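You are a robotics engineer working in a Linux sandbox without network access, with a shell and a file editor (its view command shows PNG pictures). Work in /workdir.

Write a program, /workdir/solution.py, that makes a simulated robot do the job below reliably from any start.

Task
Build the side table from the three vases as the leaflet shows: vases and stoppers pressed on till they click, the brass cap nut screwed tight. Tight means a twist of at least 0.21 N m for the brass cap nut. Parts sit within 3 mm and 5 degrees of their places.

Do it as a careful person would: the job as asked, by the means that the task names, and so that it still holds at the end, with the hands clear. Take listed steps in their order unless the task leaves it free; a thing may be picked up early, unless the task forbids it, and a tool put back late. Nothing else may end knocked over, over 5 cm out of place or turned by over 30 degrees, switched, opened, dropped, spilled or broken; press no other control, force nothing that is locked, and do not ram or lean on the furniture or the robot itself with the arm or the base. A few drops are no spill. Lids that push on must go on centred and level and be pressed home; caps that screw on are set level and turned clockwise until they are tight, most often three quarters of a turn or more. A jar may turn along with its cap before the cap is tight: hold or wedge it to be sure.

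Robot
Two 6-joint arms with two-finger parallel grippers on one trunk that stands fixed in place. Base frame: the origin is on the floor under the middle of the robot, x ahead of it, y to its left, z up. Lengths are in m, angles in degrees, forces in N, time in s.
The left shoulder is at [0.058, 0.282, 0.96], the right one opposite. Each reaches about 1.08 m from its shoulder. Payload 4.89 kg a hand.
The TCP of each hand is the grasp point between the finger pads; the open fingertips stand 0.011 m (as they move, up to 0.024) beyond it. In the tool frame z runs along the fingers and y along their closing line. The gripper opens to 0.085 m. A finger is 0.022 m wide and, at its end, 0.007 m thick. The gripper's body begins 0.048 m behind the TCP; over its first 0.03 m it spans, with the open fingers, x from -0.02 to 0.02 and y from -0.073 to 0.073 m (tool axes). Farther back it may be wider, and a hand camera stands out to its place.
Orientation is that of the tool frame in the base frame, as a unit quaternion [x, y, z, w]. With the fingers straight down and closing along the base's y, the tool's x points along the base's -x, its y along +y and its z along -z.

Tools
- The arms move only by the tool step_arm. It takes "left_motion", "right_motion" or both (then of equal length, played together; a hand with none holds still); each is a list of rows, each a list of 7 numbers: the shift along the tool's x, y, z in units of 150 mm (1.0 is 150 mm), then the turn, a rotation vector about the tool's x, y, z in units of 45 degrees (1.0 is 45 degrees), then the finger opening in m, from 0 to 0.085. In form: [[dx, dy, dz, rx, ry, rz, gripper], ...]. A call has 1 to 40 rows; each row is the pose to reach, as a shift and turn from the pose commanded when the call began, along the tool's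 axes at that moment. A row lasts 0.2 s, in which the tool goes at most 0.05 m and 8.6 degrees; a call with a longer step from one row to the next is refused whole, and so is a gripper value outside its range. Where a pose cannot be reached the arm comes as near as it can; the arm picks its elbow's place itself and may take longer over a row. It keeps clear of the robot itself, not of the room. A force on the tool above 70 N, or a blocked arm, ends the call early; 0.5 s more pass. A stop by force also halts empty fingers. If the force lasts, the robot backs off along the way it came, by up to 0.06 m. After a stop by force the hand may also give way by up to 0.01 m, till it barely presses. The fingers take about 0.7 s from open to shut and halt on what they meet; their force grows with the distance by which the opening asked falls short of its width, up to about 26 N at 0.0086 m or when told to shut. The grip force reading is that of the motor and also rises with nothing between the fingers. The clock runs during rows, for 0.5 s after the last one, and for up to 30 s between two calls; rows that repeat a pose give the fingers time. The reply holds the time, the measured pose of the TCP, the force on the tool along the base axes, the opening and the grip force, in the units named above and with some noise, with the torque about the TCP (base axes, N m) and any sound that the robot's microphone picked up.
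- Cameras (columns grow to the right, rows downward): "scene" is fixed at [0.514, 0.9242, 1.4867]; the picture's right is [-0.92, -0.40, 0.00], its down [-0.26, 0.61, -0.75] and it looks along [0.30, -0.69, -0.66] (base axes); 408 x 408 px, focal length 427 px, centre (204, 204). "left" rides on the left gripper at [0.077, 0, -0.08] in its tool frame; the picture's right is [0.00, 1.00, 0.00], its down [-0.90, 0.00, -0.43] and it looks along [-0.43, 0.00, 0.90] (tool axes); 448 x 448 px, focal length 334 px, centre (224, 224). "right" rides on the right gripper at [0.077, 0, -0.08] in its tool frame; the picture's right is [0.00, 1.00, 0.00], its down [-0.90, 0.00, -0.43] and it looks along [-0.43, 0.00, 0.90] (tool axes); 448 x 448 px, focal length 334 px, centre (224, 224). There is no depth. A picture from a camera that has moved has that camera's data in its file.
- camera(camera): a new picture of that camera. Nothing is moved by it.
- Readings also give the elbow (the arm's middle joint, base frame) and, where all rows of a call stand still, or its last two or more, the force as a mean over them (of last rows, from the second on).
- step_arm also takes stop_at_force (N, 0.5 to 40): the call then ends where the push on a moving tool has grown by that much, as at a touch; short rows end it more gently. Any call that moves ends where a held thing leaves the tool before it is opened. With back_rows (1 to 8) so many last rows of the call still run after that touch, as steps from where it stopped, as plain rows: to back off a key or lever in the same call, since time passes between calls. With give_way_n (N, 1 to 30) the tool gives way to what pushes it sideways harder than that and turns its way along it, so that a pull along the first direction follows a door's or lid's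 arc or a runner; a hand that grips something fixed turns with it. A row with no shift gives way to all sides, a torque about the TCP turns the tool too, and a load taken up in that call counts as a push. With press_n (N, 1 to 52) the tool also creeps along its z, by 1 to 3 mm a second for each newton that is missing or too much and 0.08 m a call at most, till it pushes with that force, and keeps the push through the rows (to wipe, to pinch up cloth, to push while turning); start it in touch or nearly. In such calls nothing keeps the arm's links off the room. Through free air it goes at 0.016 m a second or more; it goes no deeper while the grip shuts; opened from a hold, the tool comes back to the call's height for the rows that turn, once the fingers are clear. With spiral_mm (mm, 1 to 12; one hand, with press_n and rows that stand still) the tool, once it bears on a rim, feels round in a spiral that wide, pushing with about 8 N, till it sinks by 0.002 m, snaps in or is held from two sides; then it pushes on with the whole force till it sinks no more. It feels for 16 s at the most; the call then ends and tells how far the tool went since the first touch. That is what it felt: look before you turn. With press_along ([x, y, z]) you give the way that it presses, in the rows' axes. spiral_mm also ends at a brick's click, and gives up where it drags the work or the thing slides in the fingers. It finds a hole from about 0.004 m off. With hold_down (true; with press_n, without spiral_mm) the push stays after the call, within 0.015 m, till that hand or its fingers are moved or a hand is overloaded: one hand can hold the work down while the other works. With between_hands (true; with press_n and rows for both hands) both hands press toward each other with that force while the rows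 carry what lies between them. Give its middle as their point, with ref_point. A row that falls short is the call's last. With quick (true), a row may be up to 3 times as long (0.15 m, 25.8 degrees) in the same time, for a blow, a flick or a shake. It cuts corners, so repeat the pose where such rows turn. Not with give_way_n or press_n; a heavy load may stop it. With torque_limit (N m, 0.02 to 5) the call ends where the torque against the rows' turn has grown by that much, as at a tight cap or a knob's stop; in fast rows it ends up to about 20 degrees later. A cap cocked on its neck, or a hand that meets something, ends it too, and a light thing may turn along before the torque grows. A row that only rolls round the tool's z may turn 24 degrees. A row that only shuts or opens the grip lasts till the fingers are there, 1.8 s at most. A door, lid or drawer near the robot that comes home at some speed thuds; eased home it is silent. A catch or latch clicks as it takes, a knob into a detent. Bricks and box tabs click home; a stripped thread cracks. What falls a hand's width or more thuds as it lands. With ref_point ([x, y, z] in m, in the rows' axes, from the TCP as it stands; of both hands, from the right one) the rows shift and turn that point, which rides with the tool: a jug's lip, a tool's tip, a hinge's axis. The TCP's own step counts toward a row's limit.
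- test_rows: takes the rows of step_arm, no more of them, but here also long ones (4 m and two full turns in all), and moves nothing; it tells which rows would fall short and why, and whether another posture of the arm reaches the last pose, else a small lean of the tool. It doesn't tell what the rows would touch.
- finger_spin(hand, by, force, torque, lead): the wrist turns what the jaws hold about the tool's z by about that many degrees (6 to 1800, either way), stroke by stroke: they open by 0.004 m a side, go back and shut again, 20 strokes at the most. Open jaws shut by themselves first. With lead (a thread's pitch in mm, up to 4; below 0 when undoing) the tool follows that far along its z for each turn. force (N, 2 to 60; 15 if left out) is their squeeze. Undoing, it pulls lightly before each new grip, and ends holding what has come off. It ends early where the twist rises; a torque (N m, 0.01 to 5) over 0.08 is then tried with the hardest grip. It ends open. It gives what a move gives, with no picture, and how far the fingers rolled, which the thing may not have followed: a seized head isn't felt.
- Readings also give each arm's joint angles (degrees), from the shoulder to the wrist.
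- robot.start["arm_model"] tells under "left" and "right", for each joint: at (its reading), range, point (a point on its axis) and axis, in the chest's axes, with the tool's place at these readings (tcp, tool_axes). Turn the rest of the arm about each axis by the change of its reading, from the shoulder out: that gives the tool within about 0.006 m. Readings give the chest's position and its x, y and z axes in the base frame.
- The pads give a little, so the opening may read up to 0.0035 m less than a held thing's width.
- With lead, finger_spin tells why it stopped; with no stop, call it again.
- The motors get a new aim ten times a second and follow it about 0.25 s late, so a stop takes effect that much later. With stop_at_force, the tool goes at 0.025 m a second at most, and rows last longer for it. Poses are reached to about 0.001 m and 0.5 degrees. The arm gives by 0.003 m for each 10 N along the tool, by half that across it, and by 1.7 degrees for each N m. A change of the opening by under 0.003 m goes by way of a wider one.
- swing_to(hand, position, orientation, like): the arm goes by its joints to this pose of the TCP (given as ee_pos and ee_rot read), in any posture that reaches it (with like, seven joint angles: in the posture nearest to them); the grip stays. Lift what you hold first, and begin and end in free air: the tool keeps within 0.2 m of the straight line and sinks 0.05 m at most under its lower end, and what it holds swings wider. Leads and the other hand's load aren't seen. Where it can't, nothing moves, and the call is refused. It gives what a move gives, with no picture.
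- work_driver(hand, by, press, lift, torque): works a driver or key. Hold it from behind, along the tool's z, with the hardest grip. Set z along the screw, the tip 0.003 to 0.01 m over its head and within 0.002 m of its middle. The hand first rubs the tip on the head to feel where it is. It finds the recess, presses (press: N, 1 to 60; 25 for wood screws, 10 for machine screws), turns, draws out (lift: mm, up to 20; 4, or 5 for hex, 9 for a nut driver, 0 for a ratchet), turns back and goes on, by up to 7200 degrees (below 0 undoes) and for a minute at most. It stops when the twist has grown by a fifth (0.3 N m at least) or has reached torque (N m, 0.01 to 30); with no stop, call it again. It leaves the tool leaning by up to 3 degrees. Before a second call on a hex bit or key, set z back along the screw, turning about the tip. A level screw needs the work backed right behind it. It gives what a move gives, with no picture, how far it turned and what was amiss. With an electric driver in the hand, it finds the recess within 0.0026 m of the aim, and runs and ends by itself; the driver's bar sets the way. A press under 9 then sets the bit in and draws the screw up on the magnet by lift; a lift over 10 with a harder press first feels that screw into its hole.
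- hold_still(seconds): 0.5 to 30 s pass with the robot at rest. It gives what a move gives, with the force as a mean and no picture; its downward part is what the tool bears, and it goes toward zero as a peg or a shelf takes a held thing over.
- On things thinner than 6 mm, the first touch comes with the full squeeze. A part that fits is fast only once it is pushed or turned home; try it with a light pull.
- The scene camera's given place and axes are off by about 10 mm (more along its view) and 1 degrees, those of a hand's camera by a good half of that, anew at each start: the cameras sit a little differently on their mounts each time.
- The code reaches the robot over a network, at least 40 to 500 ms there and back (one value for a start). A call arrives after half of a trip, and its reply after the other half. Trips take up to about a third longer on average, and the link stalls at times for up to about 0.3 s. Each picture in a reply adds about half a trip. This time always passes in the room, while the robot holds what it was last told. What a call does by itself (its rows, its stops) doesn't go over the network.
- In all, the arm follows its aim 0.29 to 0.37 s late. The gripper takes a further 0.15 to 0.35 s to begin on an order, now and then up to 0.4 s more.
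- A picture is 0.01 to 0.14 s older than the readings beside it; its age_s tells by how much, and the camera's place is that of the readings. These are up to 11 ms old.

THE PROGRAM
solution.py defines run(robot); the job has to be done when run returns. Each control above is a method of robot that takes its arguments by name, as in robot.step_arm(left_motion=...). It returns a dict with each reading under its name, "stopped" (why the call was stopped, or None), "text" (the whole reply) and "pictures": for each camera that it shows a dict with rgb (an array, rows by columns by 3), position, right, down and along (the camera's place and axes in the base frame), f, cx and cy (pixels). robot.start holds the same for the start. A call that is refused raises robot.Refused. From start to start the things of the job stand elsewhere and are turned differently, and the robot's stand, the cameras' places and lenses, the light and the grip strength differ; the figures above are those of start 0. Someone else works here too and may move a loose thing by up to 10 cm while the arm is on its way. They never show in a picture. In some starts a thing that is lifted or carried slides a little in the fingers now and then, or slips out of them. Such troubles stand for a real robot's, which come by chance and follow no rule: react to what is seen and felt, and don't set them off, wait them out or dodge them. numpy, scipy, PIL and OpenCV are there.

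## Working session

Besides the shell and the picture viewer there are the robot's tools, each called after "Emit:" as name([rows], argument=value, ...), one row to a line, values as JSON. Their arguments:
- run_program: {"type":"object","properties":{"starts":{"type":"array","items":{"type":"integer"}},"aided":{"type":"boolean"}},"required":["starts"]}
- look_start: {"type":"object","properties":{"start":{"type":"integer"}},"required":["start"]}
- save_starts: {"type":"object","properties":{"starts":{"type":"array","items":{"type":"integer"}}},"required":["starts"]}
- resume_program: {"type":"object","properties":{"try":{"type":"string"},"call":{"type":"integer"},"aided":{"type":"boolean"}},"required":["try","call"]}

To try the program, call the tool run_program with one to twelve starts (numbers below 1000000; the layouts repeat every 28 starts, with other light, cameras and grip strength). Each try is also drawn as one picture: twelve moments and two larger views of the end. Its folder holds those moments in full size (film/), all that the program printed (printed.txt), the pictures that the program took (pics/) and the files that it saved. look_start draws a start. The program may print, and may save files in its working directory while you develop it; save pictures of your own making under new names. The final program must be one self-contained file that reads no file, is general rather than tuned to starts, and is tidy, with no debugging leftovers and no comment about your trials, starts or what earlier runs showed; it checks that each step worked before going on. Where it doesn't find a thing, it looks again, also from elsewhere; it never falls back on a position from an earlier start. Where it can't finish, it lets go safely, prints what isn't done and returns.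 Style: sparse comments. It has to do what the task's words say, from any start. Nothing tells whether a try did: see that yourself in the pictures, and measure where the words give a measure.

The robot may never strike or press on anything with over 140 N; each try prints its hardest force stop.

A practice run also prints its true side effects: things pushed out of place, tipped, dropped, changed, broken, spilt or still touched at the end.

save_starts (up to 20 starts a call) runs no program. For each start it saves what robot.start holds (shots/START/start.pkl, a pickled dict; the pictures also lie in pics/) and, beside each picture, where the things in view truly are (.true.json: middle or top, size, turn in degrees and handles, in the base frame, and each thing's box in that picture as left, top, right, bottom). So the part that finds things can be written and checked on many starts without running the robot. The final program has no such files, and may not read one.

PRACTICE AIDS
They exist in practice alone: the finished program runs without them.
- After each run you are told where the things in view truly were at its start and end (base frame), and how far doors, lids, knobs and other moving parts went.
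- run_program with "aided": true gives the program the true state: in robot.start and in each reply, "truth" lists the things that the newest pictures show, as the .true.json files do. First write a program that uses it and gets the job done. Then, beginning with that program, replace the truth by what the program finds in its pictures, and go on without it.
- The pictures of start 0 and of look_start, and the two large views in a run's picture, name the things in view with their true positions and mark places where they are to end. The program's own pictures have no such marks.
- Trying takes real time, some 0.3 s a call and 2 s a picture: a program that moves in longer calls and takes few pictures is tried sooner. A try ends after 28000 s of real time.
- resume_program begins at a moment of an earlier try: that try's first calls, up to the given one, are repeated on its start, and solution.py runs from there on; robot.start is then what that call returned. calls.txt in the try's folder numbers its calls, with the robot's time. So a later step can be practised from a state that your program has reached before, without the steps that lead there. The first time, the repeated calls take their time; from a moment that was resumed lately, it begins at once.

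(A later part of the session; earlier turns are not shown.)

View /tmp/v.png

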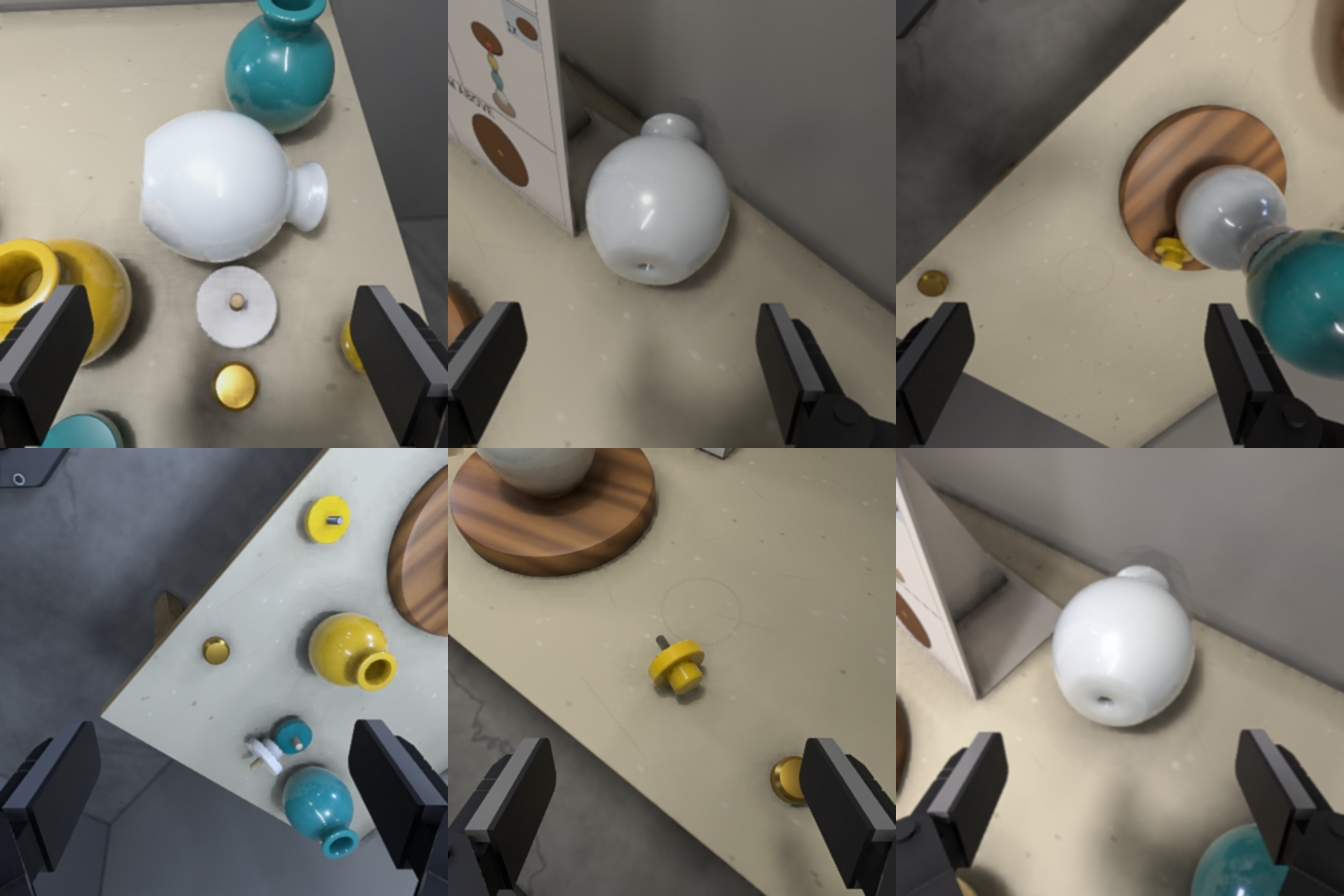

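```bash
cd /workdir && for s in 220 221; do grep -h "touched" runs/034_start$s/log.txt | cut -c1-45 | tr -s ' ' | tr '\n' ';'; echo; done; grep -B2 -A1 -m1 touched runs/034_start221/log.txt | cut -c1-220;  grep -B1 -A1 -m1 touched runs/034_start220/log.txt | cut -c1-220; awk '/DROP yellow stopper/,0' runs/034_start234/log.txt | grep '#' | grep -v settle | head -14 | cut -c1-110; awk '/righting white/,0' runs/034_start232/log.txt | grep -E '#|camera' | cut -c1-60 | head -14
```

```text
 # touched [-0.0001 0.0003 0.0011] ('err'; # touched [ 0.0002 -0.0003 0.0014] ('err'; # touched [0.0004 0.0003 0.0019] ('err', [; # touched [ 0. -0.0005 0.0013] ('err'; # touched [ 0.0007 -0.0009 0.0005] ('err'; # touched [0. 0.0001 0.0042] ('err', [;
 # touched [-0.0005 -0.004 0.037 ] ('err'; # touched [ 0.001 -0.0014 0.0343] ('err'; # touched [0.0002 0.0013 0.0294] ('err', [; # touched [0.0011 0.0008 0.0226] ('err', [; # touched [-0.0002 -0.001 0.0085] ('err'; # touched [-0.0004 0.0002 0.0051] ('err'; # touched [-0.0006 -0. -0.005 ] ('err';
67 178.4 step_arm {'left_motion': 13} [1.038, 0.1394, 0.9011] F [-1.1, -0.9, 0.4] T [0.06, -0.02, 0.05] w 0.0  
68 179.9 step_arm {'left_motion': 15, 'stop_at_force': 1.5} [1.0386, 0.1403, 0.8972] F [0.1, -0.5, 0.1] T [-0.01, 0.0, -0.03] w 0.0 stopped in row 4 (left hand): the force on the tool changed by as much as was asked; the
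   # touched [-0.0005 -0.004   0.037 ] ('err', [-1.3, -0.0, 1.6], 98, 127.0)
69 184.8 step_arm {'left_motion': 21, 'press_n': 4, 'press_along': [0.5713242925966886, -0.0020558643129553397, 0.8207218323590643]} [0.9128, 0.0536, 0.8712] F [0.4, -0.9, 0.1] T [-0.02, 0.0, -0.03] w 0.0  
77 188.2 step_arm {'right_motion': 14, 'stop_at_force': 1.5} [0.7958, -0.1014, 0.8594] F [-0.3, 0.4, 0.4] T [-0.01, 0.0, 0.0] w 0.0 stopped in row 8 (right hand): the force on the tool changed by as much as was asked; th
   # touched [-0.0001  0.0003  0.0011] ('err', [-1.5, -0.4, 1.1], 106, -6.0)
78 193.0 step_arm {'right_motion': 21, 'press_n': 4, 'press_along': [0.3371373499184853, 0.001891499959467885, 0.9414535726831377]} [0.8002, 0.064, 0.8538] F [1.0, -1.0, 1.2] T [0.0, 0.01, 0.02] w 0.0  
   # DROP yellow stopper 4
   # TROUBLE it slipped out of the fingers (test)
   # found yellow stopper 90 ('err', [0.6, -0.1, -1.1], 90, -23.0)
   # review yellow stopper 0.84 ('err', [0.7, 0.1, -1.1], 90, -23.0)
   # review cap nut 0.93 ('err', [0.6, 0.1, 0.0], 0, 25.0)
   # righting yellow stopper 90 0 7.9 right [ 58.8291 -23.77   171.3832]
   # spot yellow stopper 0.0 ('err', [-4.4, -5.1, -1.1], 90, -23.0)
   # TROUBLE it is not where it was
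   # found yellow stopper 90 ('err', [0.9, 0.0, -1.4], 90, -23.0)
   # review yellow stopper 0.85 ('err', [0.8, -0.2, -1.4], 90, -23.0)
   # review cap nut 0.94 ('err', [0.7, -0.2, 0.0], 0, 25.0)
   # righting yellow stopper 90 0 7.9 right [ 59.7163 -23.6797 172.1873]
   # spot yellow stopper 0.0 ('err', [-4.1, -5.0, -1.4], 90, -23.0)
   # TROUBLE it is not where it was
   # righting white stopper 72 0 8.0 right [ 75.1232  58.293
96 261.2 camera {'camera': 'right'} [0.757, -0.147, 0.8096] 
   # spot white stopper 0.72 ('err', [-0.5, -1.1, -0.6], 71,
98 264.0 camera {'camera': 'right'} [0.7633, -0.1188, 0.7923
   # spot white stopper 0.73 ('err', [-0.2, -1.2, -0.1], 71,
100 267.0 camera {'camera': 'right'} [0.772, -0.0904, 0.7741
   # spot white stopper 0.69 ('err', [-0.4, -0.2, -0.3], 71,
102 268.7 camera {'camera': 'right'} [0.7718, -0.0891, 0.773
   # spot white stopper 0.69 ('err', [-0.4, -0.1, -0.2], 71,
110 287.5 camera {'camera': 'right'} [0.5367, -0.1712, 1.025
112 291.6 camera {'camera': 'right'} [0.5408, -0.0341, 1.031
114 306.8 camera {'camera': 'right'} [0.5299, -0.3485, 1.011
116 323.5 camera {'camera': 'right'} [0.5398, -0.0564, 1.010
   # settle white stopper 139 0.56 0.86 [0.939  0.3118 0.760
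```

```bash
cd /workdir && wc -l src/*.py && cat dev/build.sh && cat src/a_head.py src/b_arm.py
```

```text
   51 src/a_head.py
  211 src/b_arm.py
   86 src/c_parts.py
  329 src/d_vision.py
  266 src/e_plan.py
  516 src/f_steps.py
 1459 total
#!/bin/bash
# build.sh [dev]  -> solution.py   (lines ending in '# DEV' are dropped from the final)
cd /workdir
if [ "$1" = dev ]; then cat src/*.py $2 dev/probe.py > solution.py; else cat src/*.py | grep -v '# DEV$' > solution.py; fi
python3 -m py_compile solution.py; wc -l solution.py
"""Builds the vase side table: base, three vases with stoppers, oak top, cap nut."""
import contextlib
import functools
import itertools

import cv2
import numpy as np
from scipy.optimize import least_squares
from scipy.sparse.csgraph import dijkstra
from scipy.spatial.transform import Rotation

UP = np.array([0.0, 0.0, 1.0])
TABLE = 0.74
OPEN = 0.085
SURE, LIKELY = 0.55, 0.42
BLOCKED = 100
ATTEMPTS = 6
ASKEW, TIPPING = 7, 72
ENGAGED = 0.0095
THREAD = 0.0077
PITCH = 0.00125
TILTS = (45, 38, 52, 30, 58, 20, 10)
CAMERA = np.array([0.077, 0.0, -0.08])
GAZE = np.array([-0.43, 0.0, 0.9])
SPINS = Rotation.from_rotvec(np.outer(np.arange(0, 360, 15), UP), degrees=True).as_matrix()


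class Trouble(Exception):
    """A step did not work."""


def unit(v):
    return v / np.maximum(np.linalg.norm(v, axis=-1, keepdims=True), 1e-12)


def turn(vector):
    return Rotation.from_rotvec(vector).as_matrix()


def turn_of(matrix):
    return Rotation.from_matrix(matrix).as_rotvec()


def heading(yaw):
    return np.array([np.cos(np.radians(yaw)), np.sin(np.radians(yaw)), 0.0])


def dot(a, b):
    return (a * b).sum(-1)


def frame(pose):
    """Tool axes of poses given as x, y, z, yaw, tilt from straight down, roll."""
    angles = np.asarray(pose, float)[..., 3:] * [1, -1, 1] + [0, 180, 0]
    return Rotation.from_euler("ZYZ", angles, degrees=True).as_matrix()


def angles_of(axes, yaw, roll=0):
    """Yaw, tilt and roll of tool axes, in the form that is nearest to the given yaw and roll."""
    a, b, c = Rotation.from_matrix(axes).as_euler("ZYZ", degrees=True).T
    flips = np.round((a - yaw) / 180)
    a, c = a - 180 * flips, c - 180 * flips
    return np.stack([a, (180 - b) * (-1) ** flips, c - 360 * np.round((c - a + yaw - roll) / 360)], -1)


def leaning(yaw, lean):
    return Rotation.from_euler("ZY", [yaw, lean], degrees=True).as_matrix()


def sampled(waypoints, step, angle=7.5):
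    """Poses along the waypoints, the first one left out."""
    path = []
    for a, b in zip(waypoints, waypoints[1:]):
        axes = frame(np.linspace(a, b, 13))
        sweep = 12 * np.linalg.norm(turn_of(axes[1:] @ axes[:-1].transpose(0, 2, 1)), axis=1).max()
        count = int(max(np.linalg.norm(np.subtract(b, a)[:3]) / step, np.degrees(sweep) / angle)) + 1
        path.append(np.linspace(a, b, count + 1)[1:])
    return np.concatenate(path)


def arc(start, end):
    return np.linspace(start, end, int(abs(end - start) / 7.2) + 2)[1:]


def shifted(pose, shift):
    return np.r_[pose[:3] + shift, pose[3:]]


def fingertip(width):
    return 0.024 - 0.013 * abs(width / OPEN) ** 2.4


class Rig:
    """The robot with its newest readings and the sounds it has picked up."""

    def __init__(self, robot):
        self.robot = robot
        self.readings = dict(robot.start)
        self.sounds = ""
        self.arms = Arm(self, "left"), Arm(self, "right")

    def call(self, tool, **arguments):
        try:
            reply = getattr(self.robot, tool)(**arguments)
        except self.robot.Refused as refusal:
            raise Trouble(f"{tool} was refused: {refusal}") from refusal
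        self.readings.update(reply)
        self.sounds += str(reply.get("heard", ""))
        return reply


class Arm:
    LOW = np.array([-100, -90, 10, -60, 25, -173])
    HIGH = np.array([62, 100, 148, 265, 142, 173])

    def __init__(self, rig, side):
        self.rig, self.side = rig, side
        self.sign = 1 if side == "left" else -1
        self.angles = np.zeros(3)
        self.opening = OPEN
        self.mount = np.zeros(6)
        self.held = self.held_foot = self.held_axes = None

    def read(self, name):
        return np.array(self.rig.readings[f"{self.side}_{name}"], float)

    @property
    def other(self):
        return self.rig.arms[self.sign > 0]

    @property
    def place(self):
        return self.read("ee_pos")

    @property
    def axes(self):
        return Rotation.from_quat(self.read("ee_rot")).as_matrix()

    @property
    def pose(self):
        return np.r_[self.place, self.angles]

    @property
    def width(self):
        return float(self.read("grip_width"))

    @property
    def wrist(self):
        return 1 if self.read("joint angles")[5] > 0 else -1

    def boxes(self):
        """The corners of boxes round the fingers and the palm."""
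        half, tip = self.width / 2, fingertip(self.width)
        boxes = [((-.011, .011), (half, half + .008), (-.03, tip)),
                 ((-.013, .013), (half + .005, half + .015), (-.04, tip - .012)),
                 ((-.02, .02), (half, half + .06), (-.06, tip - .04)),
                 ((-.02, .02), (0, .05), (-.06, -.048))]
        return [self.place + np.array(list(itertools.product(*box))) * [1, side, 1] @ self.axes.T
                for box in boxes for side in (1, -1)]

    def bearing(self, point):
        """The yaw of the arm's plane when it reaches for a point."""
        x, y = point[0] - 0.06, 0.42 - self.sign * point[1]
        return -self.sign * np.degrees(np.arctan2(y, x) - np.arcsin(0.134 / np.hypot(x, y)))

    def solve(self, poses, wrist=1):
        """Joint angles, spare reach and points along wrist and forearm for each pose."""
        mirror = np.array([1, -self.sign, 1])
        shoulder = np.array([0.06, -0.42, 0.96])
        axes = frame(poses)
        x, z = axes[:, :, 0] * mirror, axes[:, :, 2] * mirror
        outer = poses[:, :3] * mirror - 0.242 * z - shoulder
        q1 = np.arctan2(outer[:, 1], outer[:, 0]) - np.arcsin(0.134 / np.hypot(*outer.T[:2]).clip(0.135))
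        ahead = np.column_stack([np.cos(q1), np.sin(q1), 0 * q1])
        inward = np.cross(UP, ahead)
        link = wrist * unit(np.cross(z, inward))
        inner = outer - 0.1 * link
        span = np.hypot(dot(inner, ahead), inner[:, 2])
        q3 = np.arccos(np.clip((span**2 - 0.425**2 - 0.392**2) / (2 * 0.425 * 0.392), -1, 1))
        q2 = np.arctan2(dot(inner, ahead), inner[:, 2]) - np.arctan2(0.392 * np.sin(q3), 0.425 + 0.392 * np.cos(q3))
        q4 = q2 + q3 + np.arctan2(link[:, 2], dot(link, ahead))
        q5 = wrist * np.arccos(dot(z, inward).clip(-1, 1))
        q6 = np.arctan2(dot(np.cross(x, link), z), -dot(link, x))
        joints = np.degrees([q1, q2, q3, q4, q5, q6]).T
        if wrist > 0:
            wound = self.sign * (poses[:, 3] - poses[:, 5]) + joints[:, 0]
            joints[:, 5] += 360 * np.round((wound - joints[:, 5]) / 360)
        elbow = 0.425 * (np.sin(q2)[:, None] * ahead + np.cos(q2)[:, None] * UP)
        end = inner - 0.127 * inward
        points = [outer, (outer + inner) / 2, inner, (inner + end) / 2, *np.linspace(end, elbow, 7)[:4]]
        return joints, 0.817 - span, (np.stack(points, 1) + shoulder) * mirror

    def follow(self, path, settle=1, **options):
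        """Plays the poses; tells why it stopped, or None."""
        for poses in np.array_split(path, (len(path) - 1) // 22 + 1):
            poses = np.r_[poses, poses[-1:].repeat(settle, 0)]
            if np.linalg.norm(turn_of(self.axes.T @ frame(poses[0]))) > np.radians(8.4):
                poses = np.r_[[self.pose], poses]
            shifts = (poses[:, :3] - self.place) @ self.axes
            turns = np.degrees(turn_of(self.axes.T @ frame(poses)))
            try:
                reply = self.play(np.c_[shifts / 0.15, turns / 45], **options)
            finally:
                misses = np.c_[poses[:, :3] - self.place, 0.3 * turn_of(self.axes.T @ frame(poses))]
                self.angles = poses[np.linalg.norm(misses, axis=1).argmin(), 3:]
            if any("out of reach" in key for key in reply):
                raise Trouble(f"the {self.side} arm fell short")
            if reply["stopped"]:
                return reply["stopped"]
        return None

    def play(self, rows, **options):
        motion = [[*map(float, row), float(self.opening)] for row in rows]
        reply = self.rig.call("step_arm", **{f"{self.side}_motion": motion}, **options)
        if self.held:
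            self.carry_along()
            if self.width < 0.5 * self.held.girth:
                self.held = None
                raise Trouble("it slipped out of the fingers")
        return reply

    def go(self, *waypoints, step=0.04, **options):
        return self.follow(sampled([self.pose, *waypoints], step), **options)

    def nudge(self, shift, **options):
        return self.play([np.r_[shift @ self.axes / 0.15, 0, 0, 0]] * 4, **options)

    def rest(self, seconds=0.6):
        """The mean force on the tool at rest."""
        self.rig.call("hold_still", seconds=seconds)
        return self.read("force")

    def grip(self, opening):
        self.opening, self.held = opening, None
        self.play(np.zeros((2, 6)))

    def take(self, part):
        self.held = part
        self.held_foot, self.held_axes = (part.foot - self.place) @ self.axes, self.axes.T @ part.axes

    def carry_along(self):
        self.held.foot, self.held.axes = self.place + self.axes @ self.held_foot, self.axes @ self.held_axes

    def carrying(self, foot, yaw=None):
        """The pose that holds the carried part upright with its foot at this place."""
        angles = np.r_[self.angles[0] if yaw is None else yaw, self.angles[1:]]
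        axes = frame(np.r_[foot, angles])
        axes = turn(np.cross(axes @ self.held_axes[:, 2], UP)) @ axes
        return np.r_[foot - axes @ self.held_foot, angles_of(axes, angles[0], angles[2])]

    def picture(self):
        return Picture(self, self.rig.call("camera", camera=self.side)["pictures"][self.side])

    def swing(self, pose, wrist):
        joints = self.solve(pose[None], wrist)[0][0]
        self.rig.call("swing_to", hand=self.side, position=pose[:3].tolist(), like=np.insert(joints, 2, 0).tolist(),
                      orientation=Rotation.from_matrix(frame(pose)).as_quat().tolist())
        self.angles = pose[3:]
        if self.wrist != wrist or np.linalg.norm(self.place - pose[:3]) > 0.02:
            raise Trouble(f"the {self.side} arm did not swing over")
```

```bash
cd /workdir && cat src/c_parts.py src/d_vision.py
```

```text
def revolved(profile, count):
    """Points on the rings of a profile of (height, radius) pairs."""
    angles = np.linspace(0, 2 * np.pi, count, endpoint=False)
    return np.array([(r * np.cos(a), r * np.sin(a), z) for z, r in profile for a in angles])


class Part:
    """A turned part, made of convex lumps and sharp rings given as (height, radius) pairs in mm.

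    It is gripped at the height waist, where it is girth wide. It goes sink deep into the
    part below, carries the next one at the height seat, and waits rest above the work surface.
    If it can fall over, its axis leans by the angle side when it lies on its side.
    """

    def __init__(self, name, colour, lumps, seat, waist=0, girth=0, sink=0, rest=0, side=0):
        self.name, self.colour, self.side = name, colour, side
        self.seat, self.waist, self.girth, self.sink = np.array([seat, waist, girth, sink]) / 1000
        self.rest = TABLE + rest / 1000
        self.lumps = [np.array(lump, float) / 1000 for lump in lumps]
        self.shells = [revolved(lump, 72) for lump in self.lumps]
        self.radius, self.belly = max((r, z) for z, r in self.lumps[0])
        self.stand(np.zeros(3))

    def resting(self, place, axes):
        lowest = min((shell @ axes[2]).min() for shell in self.shells)
        return np.r_[place[:2] - self.belly * axes[:2, 2], self.rest - lowest], axes

    def stand(self, place):
        self.foot, self.axes = self.resting(place, np.eye(3))

    @property
    def middle(self):
        return self.world(self.belly * UP)

    @property
    def handle(self):
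        """The point for the finger pads to meet at."""
        x, y, z = self.world(self.waist * UP)
        return np.array([x, y, max(z, TABLE + 0.0115)])

    @property
    def lean(self):
        return np.degrees(np.arccos(self.axes[2, 2].clip(-1, 1)))

    def world(self, points):
        return self.foot + points @ self.axes.T

    def place_for(self, part):
        return self.world((self.seat - part.sink) * UP)

    def join(self, part):
        self.lumps += [lump + [self.seat - part.sink, 0] for lump in part.lumps if lump[0, 0] >= part.sink]
        self.shells = [revolved(lump, 72) for lump in self.lumps]
        self.seat += part.seat - part.sink


def vase(colour, radius):
    body = [(0, .5), (.12, .635), (.28, .783), (.5, .91), (.7, .972), (.88, .99), (1.05, .99), (1.25, .952),
            (1.45, .875), (1.68, .72), (1.85, .523)]
    lip = [(2.25, .41), (2.34, .503), (2.4, .49)]
    lumps = [radius * np.array(body), radius * np.array(lip), [(2.4 * radius, .296 * radius + 2)]]
    return Part(f"{colour} vase", colour, lumps, 2.4 * radius, waist=2.34 * radius, girth=1.01 * radius, side=78)


def stopper(colour, radius, peg):
    plug = [(0, .55 * radius - 2), (2, .55 * radius), (15, .55 * radius)]
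    lumps = [[(15, radius - .6), (26.5, radius - .4)], [(26, radius - .4)], peg, plug]
    return Part(f"{colour} stopper", colour, lumps, 27, waist=23, girth=2 * radius, sink=15, side=76 - radius)


def kit():
    """The parts in the leaflet's order."""
    peg, stud = [(27, 4.8), (43, 4.8), (45, 3)], [(27, 3.8), (47, 3.8), (49, 2.5)]
    base = [[(0, 103), (2, 104.8), (21, 104.8), (28, 100.1)], [(z + 1, r) for z, r in peg]]
    top = [[(0, 122.5), (2.5, 125), (10, 125), (12, 123)], [(10.3, 125)], [(12, 4.7)]]
    nut = [[(0, 15), (1.1, 16), (13, 16), (16.1, 13.1)], [(16.1, 13.1)], [(0, 15)]]
    return [
        Part("base", "wood", base, 28),
        vase("white", 55), stopper("white", 29, peg),
        vase("teal", 49), stopper("teal", 26, peg),
        vase("yellow", 43), stopper("yellow", 23, stud),
        Part("oak top", "wood", top, 12, waist=6, girth=12, rest=50),
        Part("cap nut", "yellow", nut, 16, waist=11.5, girth=31.5, side=88),
    ]


def ramp(value, zero, one):
    return np.clip((value - zero) / (one - zero), 0, 1)


def sample(image, pixels):
    shape = pixels.shape[:-1] + image.shape[2:]
    if not pixels.size:
        return np.zeros(shape)
    places = pixels.reshape(len(pixels), -1, 2).astype(np.float32)
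    return cv2.remap(image, places, None, cv2.INTER_LINEAR, borderMode=cv2.BORDER_REPLICATE).reshape(shape)


class Picture:
    """A hand camera's picture; the arm's mount correction is applied to its given pose."""

    def __init__(self, arm, shot):
        self.arm = arm
        self.place = np.array(shot["position"], float)
        self.axes = np.column_stack([shot["right"], shot["down"], shot["along"]])
        self.focal, self.centre = shot["f"], np.array([shot["cx"], shot["cy"]]) - 0.5
        self.rgb = cv2.GaussianBlur(np.asarray(shot["rgb"], np.float32) / 255, (0, 0), 0.7)
        self.tones = self.rgb @ np.float32([[33, 70, 35], [33, -70, 35], [33, 0, -70]])
        self.fingers = [box for box in arm.boxes() + arm.other.boxes() if ((box - self.place) @ self.axes[:, 2]).min() > 0.02]

    @property
    def eye(self):
        return self.place + self.axes @ self.arm.mount[:3]

    def project(self, points):
        seen = (points - self.eye) @ (self.axes @ turn(self.arm.mount[3:]))
        return self.centre + self.focal * seen[..., :2] / seen[..., 2:].clip(0.01)

    def shows(self, point):
        return (np.abs(self.project(point) - self.centre) < self.centre).all()

    def clear_of(self, shells, margin=2):
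        """Mask of the pixels that neither the fingers nor the given shells cover."""
        mask = np.zeros(self.rgb.shape[:2], np.float32)
        mask[3:-3, 3:-3] = 1
        for shell in [*self.fingers, *shells]:
            hull = cv2.convexHull(self.project(shell).round().astype(np.int32))
            cv2.fillConvexPoly(mask, hull, 0)
        return cv2.erode(mask, cv2.getStructuringElement(cv2.MORPH_ELLIPSE, (2 * margin + 1,) * 2))

    def colours(self):
        """How well each pixel suits each colour, judged against the work surface."""
        logs = np.log(self.rgb + 0.016)
        tint = np.dstack([logs[..., 0] - logs[..., 1], logs[..., 1] - logs[..., 2], logs[..., 1]])
        usual = np.array([0.06, 0.11, -0.45])
        pixels = self.project(grid((0.66, 0.9), (-0.3, 0.6), 0.01, TABLE))
        spots = sample(tint, pixels)[sample(self.clear_of([]), pixels) > 0.5]
        spots = spots[(np.abs(spots - usual) < [0.1, 0.1, 0.4]).all(-1)]
        if len(spots) > 80:
            tint += usual - np.median(spots, 0)
        red, yellow, light = np.moveaxis(tint, -1, 0)
        return {
            "white": ramp(red + yellow, 0.12, 0.06) * ramp(red, -0.2, -0.1) * ramp(light, -0.85, -0.6),
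            "teal": ramp(red, -0.04, -0.25),
            "yellow": ramp(yellow, 0.2, 0.45) * ramp(yellow - 1.8 * red, 0, 0.15),
            "wood": ramp(red, 0.11, 0.2) * ramp(yellow - 1.8 * red, 0.1, -0.05),
        }

    def outline(self, part, others):
        """The part's visible edges: points in its own frame and their normals in the picture."""
        shells = [thing.world(shell) for thing in [part, *others] for shell in thing.shells]
        depths = [np.linalg.norm(shell.mean(0) - self.eye) for shell in shells]
        points, normals = [np.zeros((0, 3))], [np.zeros((0, 2))]
        for own, shell, depth in zip(part.shells, shells, depths):
            pixels = self.project(shell)
            loop = cv2.convexHull(pixels.astype(np.float32), returnPoints=False)[:, 0]
            loop = np.r_[loop, loop[0]]
            run = np.r_[0, np.linalg.norm(np.diff(pixels[loop], axis=0), axis=1).cumsum()]
            if run[-1] < 45:
                continue
            stations = np.linspace(0, run[-1], int(np.clip(run[-1] / 4, 16, 120)), endpoint=False)
            edge = np.column_stack([np.interp(stations, run, column) for column in own[loop].T])
            pixels = self.project(part.world(edge))
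            along = unit(np.roll(pixels, -1, 0) - np.roll(pixels, 1, 0))
            shown = sample(self.clear_of([s for s, d in zip(shells, depths) if d < depth]), pixels) > 0.5
            points.append(edge[shown])
            normals.append(along[shown, ::-1] * [1, -1])
        return np.concatenate(points), np.concatenate(normals)

    def contrast(self, pixels, normals, span=0.75):
        change = sample(self.tones, pixels + span * normals) - sample(self.tones, pixels - span * normals)
        return np.linalg.norm(change, axis=-1)


def grid(xs, ys, step, z):
    x, y = np.meshgrid(np.arange(*xs, step), np.arange(*ys, step), indexing="ij")
    return np.stack([x, y, np.full_like(x, z)], -1)


class Edges:
    """The picture's edges that lie within reach of a part's outline."""

    def __init__(self, picture, part, others, reach):
        self.picture, self.part = picture, part
        self.points, self.normals = picture.outline(part, others)
        pixels = picture.project(part.world(self.points))
        offsets = np.arange(-reach - 0.5, reach + 0.6, 0.5)
        normals = self.normals[:, None]
        contrast = np.mean([picture.contrast(pixels[:, None] + offsets[:, None] * normals
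                                             + side * normals[..., ::-1] * [1, -1], normals) for side in (-1, 1)], 0)
        before, middle, after = contrast[:, :-2], contrast[:, 1:-1], contrast[:, 2:]
        peaks = (middle > before) * (middle >= after) * middle / (middle + 6)
        best = np.arange(len(pixels)), (peaks * np.exp(-0.5 * (offsets[1:-1] / reach) ** 2)).argmax(1)
        vertex = (after - before)[best] / (2 * middle - before - after)[best].clip(1e-3)
        self.found = pixels + (offsets[1:-1][best[1]] + 0.25 * vertex.clip(-1, 1))[:, None] * self.normals
        askew = picture.contrast(self.found, self.normals[:, ::-1] * [1, -1]) / middle[best].clip(0.1)
        self.weights = ramp(peaks[best], 0.15, 0.45) * ramp(askew, 0.8, 0.4)

    def misses(self, foot, axes):
        return dot(self.picture.project(foot + self.points @ axes.T) - self.found, self.normals)

    def hits(self):
        part, picture = self.part, self.picture
        margin = 0.4 + 0.0003 * picture.focal / np.linalg.norm(part.world(self.points) - picture.eye, axis=1)
        return self.weights * ramp(np.abs(self.misses(part.foot, part.axes)) / margin, 2, 1)


def softened(misses, scale):
    return np.sign(misses) * scale * np.sqrt(np.log1p((misses / scale) ** 2))


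def slide(part, pictures, others, shifts, turns=((0, 0, 0),)):
    """Moves the part by that shift and turn about its waist which puts most of its outline on edges."""
    waist = part.waist * UP
    angles = np.linalg.norm(turns, axis=1)
    shifts, turns = np.reshape(shifts, (-1, 3)), turn(np.array(turns, float)) @ part.axes
    score, count = np.zeros((len(shifts), len(turns))), 20
    for picture in pictures:
        points, normals = picture.outline(part, others)
        placed = part.world(waist) + shifts[:, None, None] + (points - waist) @ turns.transpose(0, 2, 1)
        pixels = picture.project(placed)
        contrast = (picture.contrast(pixels, normals, 1.2) - picture.contrast(pixels, normals[:, ::-1] * [1, -1], 1.2)).clip(0)
        score += (contrast / (contrast + 5)).sum(-1)
        count += len(points)
    score *= 1 - 3 * np.linalg.norm(shifts, axis=1)[:, None] - 0.3 * angles
    shift, axes = np.unravel_index(score.argmax(), score.shape)
    part.foot, part.axes = part.world(waist) + shifts[shift] - turns[axes] @ waist, turns[axes]
    return score.max() / count


def refine(part, pictures, others, freedom):
    """Fits the outline to the edges and returns the share of it that they bear out.

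    Each row of freedom is a likely shift and turn of the part about its waist.
    """
    waist = part.waist * UP
    pivot, upright = part.world(waist), part.axes

    def posed(amounts):
        change = amounts @ freedom
        axes = turn(change[3:]) @ upright
        return pivot + change[:3] - axes @ waist, axes

    def cost(amounts):
        return np.concatenate([amounts, *(e.weights * softened(e.misses(*posed(amounts)), reach / 4) for e in edges)])

    amounts = np.zeros(len(freedom))
    for reach in (5, 3, 2, 2):
        edges = [Edges(picture, part, others, reach) for picture in pictures]
        amounts = least_squares(cost, amounts, max_nfev=12).x
        part.foot, part.axes = posed(amounts)
    hits = np.concatenate([e.hits() for e in edges])
    return hits.sum() / max(len(hits), 20)


def likeness(part, picture, others, feet):
    """How well the colours suit the part standing at these places, and the share of it in view."""
    clear = picture.clear_of([thing.world(shell) for thing in others for shell in thing.shells])
    colour = picture.colours[part.colour] * clear
    inside, outside = (picture.project(feet[..., None, :] + revolved([(part.belly, k * part.radius) for k in rings], 12))
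                       for rings in ((0.6, 0.85), (1.3,)))
    shown = sample(clear, inside).mean(-1)
    return (sample(colour, inside).mean(-1) - 0.7 * sample(colour, outside).mean(-1)) / np.maximum(shown, 0.5), shown


def resemblance(part, picture, others):
    """How well the part's silhouette matches the patch of its colour, and its peg the edges."""
    clear = picture.clear_of([thing.world(shell) for thing in others for shell in thing.shells])
    shells = [part.world(shell) for shell in part.shells]
    body = clear * (1 - picture.clear_of(shells, 0))
    patch = clear * (1 - picture.clear_of([1.8 * shells[0] - 0.8 * part.middle])) * picture.colours[part.colour]
    edges = Edges(picture, part, others, 2)
    peg = edges.hits()[edges.points[:, 2] > part.seat + 0.001]
    return (patch * body).sum() / (np.maximum(patch, body).sum() + 1) + (peg - 0.4).sum() / 30


def track(part, picture, others, within):
    """Fits a standing part near its supposed place; returns the share of its outline that is borne out."""
    step = 1.5 * np.linalg.norm(part.world(part.seat * UP) - picture.eye) / picture.focal
    slide(part, [picture], others, grid((-within, within), (-within, within), step, 0))
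    slack = 0.0005 if picture.arm.mount.any() else 0.01
    return refine(part, [picture], others, np.diag([0.01, 0.01, slack / 2, slack, slack, 0])[:5])


def pinched(part, pictures, others, across):
    """Fits a part that may have slid or pivoted between pads that close along across."""
    ahead, waist, upright, fits = unit(np.cross(across, UP)), part.world(part.waist * UP), part.axes, []
    shifts = [a * ahead - b * UP for a in np.linspace(-0.016, 0.016, 41) for b in np.linspace(-0.003, 0.018, 15)]
    angles = np.linspace(-0.2, 0.2, 31 if part.waist > 0.05 else 7)
    freedom = np.array([[*0.005 * ahead, 0, 0, 0], [*0.001 * across, 0, 0, 0], [*0.003 * UP, 0, 0, 0],
                        [0, 0, 0, *0.03 * across], [0, 0, 0, *0.01 * ahead]])
    for pitch in (0, -0.4, 0.4):
        part.axes = turn(pitch * across) @ upright
        part.foot = waist - part.waist * part.axes[:, 2]
        slide(part, pictures, others, shifts, np.outer(angles, across))
        slide(part, pictures, others, np.zeros(3), np.outer(angles / 2, ahead))
        fits.append((refine(part, pictures, others, freedom) - abs(pitch) / 8, part.foot, part.axes))
    note('pitches', [round(float(fit[0]), 2) for fit in fits])  # DEV
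    sure, part.foot, part.axes = max(fits, key=lambda fit: fit[0])
    return sure


def stands(part, picture, others, update=True):
    """Tells whether the part is still where it was last seen."""
    foot, axes, middle = part.foot, part.axes, part.middle
    sure = track(part, picture, others, 0.005)
    note('spot' if update else 'review', part.name, round(sure, 2), off(part))  # DEV
    shift = (part.middle - middle) * [1, 1, 0]
    there = sure > LIKELY and np.linalg.norm(shift) < 0.005
    part.foot, part.axes = foot + (there and update) * shift, axes
    return there


def spot(part, picture, others, within):
    """Like track, but the colour has to suit as well."""
    return track(part, picture, others, within) * ramp(likeness(part, picture, others, part.foot)[0], 0, 0.4)


def patches(part, pictures, others):
    """The places on the work surface whose colours suit the part."""
    feet = grid((0.5, 1.2), (-0.55, 0.75), max(part.radius / 8, 0.005), part.rest)
    guesses = []
    for picture in pictures:
        score = likeness(part, picture, others, feet)[0]
        for _ in range(3):
            foot = feet.reshape(-1, 3)[score.argmax()]
            if score.max() > 0.25 and all(np.linalg.norm(foot - guess) > 0.012 for guess in guesses):
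                guesses.append(foot)
            score[np.linalg.norm(feet - foot, axis=-1) < 1.5 * part.radius] = 0
    return guesses


def settle(part, pictures, others, places, within):
    """Finds at which of the places the part rests, and in what way; tells whether it was found."""
    fits = [(0, part.foot, part.axes)]
    tipped, upended = ([leaning(yaw, lean) for lean in range(least, least + 90, 15) if part.side
                        for yaw in np.linspace(0, 360, 2 + int(24 * np.sin(np.radians(lean))))[1:]] for least in (15, 105))
    for place in places:
        seen = sorted(pictures, key=lambda picture: likeness(part, picture, others, place)[1])[-2:]
        step = 1.5 * min(np.linalg.norm(place - picture.eye) / picture.focal for picture in seen)
        shifts = grid((-within, within), (-within, within), step, 0)
        for ways, slack in (([np.eye(3)], 0), (tipped, 0.1), (upended, 0.1)):
            trials = []
            for axes in ways:
                part.foot, part.axes = part.resting(place, axes)
                trials.append((slide(part, seen, others, shifts), part.foot, part.axes))
            for _, part.foot, part.axes in sorted(trials, key=lambda trial: trial[0])[-4:]:
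                freedom = np.diag([0.01, 0.01, slack / 70, slack, slack, slack])
                freedom[3:, :3] = np.cross(freedom[3:, 3:], part.world(part.waist * UP) - part.middle)
                sure = refine(part, seen, others, freedom) - slack / 2
                if sure > LIKELY and (not slack or part.lean > ASKEW):
                    fits.append((sure + sum(resemblance(part, picture, others) for picture in seen), part.foot, part.axes))
                    note('settle', part.name, round(part.lean), round(sure, 2), round(fits[-1][0], 2), part.middle)  # DEV
    _, part.foot, part.axes = max(fits, key=lambda fit: fit[0])
    return len(fits) > 1


def mind_hole(nut, pictures):
    """The nut's outline is much the same either way round, so its dark hole decides."""
    picture, way = max(itertools.product(pictures, (1, -1)),
                       key=lambda sight: sight[1] * unit(sight[0].eye - nut.foot) @ nut.axes[:, 2])
    rings = revolved([(nut.seat * (way > 0), radius) for radius in (0.001, 0.003, 0.008)], 12)
    light = sample(picture.tones, picture.project(nut.world(rings)))[:, 0]
    note('hole', way, np.percentile(light[:24], 25) / np.median(light[24:]))  # DEV
    if (np.percentile(light[:24], 25) < 0.82 * np.median(light[24:])) == (way > 0):
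        nut.foot, nut.axes = nut.world(nut.seat * UP), nut.axes * [1, -1, -1]


def search(part, pictures, others, near):
    """Looks for a standing part all over the work surface; tells whether it was found."""
    best, last = (SURE, None), part.foot
    for guess in patches(part, pictures, others):
        fits = []
        for picture in pictures:
            part.stand(guess)
            if likeness(part, picture, others, guess)[1] > 0.45 and picture.shows(part.world(part.seat * UP)):
                fits.append((spot(part, picture, others, 0.025), part.foot))
        if fits:
            scores = [score for score, _ in fits]
            score = (max(scores) + sum(scores) / (len(scores) + 0.3)) / 2
            score -= 0.1 * ramp(np.linalg.norm(guess[:2] - near[:2]), 0.15, 0.6)
            if score > best[0]:
                best = score, fits[np.argmax(scores)][1]
    part.stand(last if best[1] is None else best[1])
    return best[1] is not None


def calibrate(arms, pictures, parts):
    """Fits the cameras' mounts and the standing parts' places to all pictures at once."""
    spread = np.tile([0.005] * 3 + [0.01] * 3, len(arms))
    feet = [part.foot for part in parts]
    sightings, edges = [], []
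    for picture, (part, foot) in itertools.product(pictures, zip(parts, feet)):
        others = [other for other in parts if other is not part]
        if likeness(part, picture, others, foot)[1] > 0.3 and spot(part, picture, others, 0.03) > SURE:
            sightings.append((picture, part, others))
            edges.append(Edges(picture, part, others, 2))
        part.stand(foot)

    def cost(values):
        for arm, mount in zip(arms, (values[:len(spread)] * spread).reshape(-1, 6)):
            arm.mount = mount
        for part, foot, shift in zip(parts, feet, values[len(spread):].reshape(-1, 2)):
            part.foot = foot + 0.02 * np.r_[shift, 0]
        return np.concatenate([values, *(e.weights * softened(e.misses(e.part.foot, e.part.axes), scale) for e in edges)])

    values = np.zeros(len(spread) + 2 * len(parts))
    for scale in (4, 1, 0.5):
        values = least_squares(cost, values, max_nfev=12).x
        misfit = np.median(np.abs(cost(values)))
        edges = [Edges(*sighting, 2.5) for sighting in sightings]
    return misfit
```

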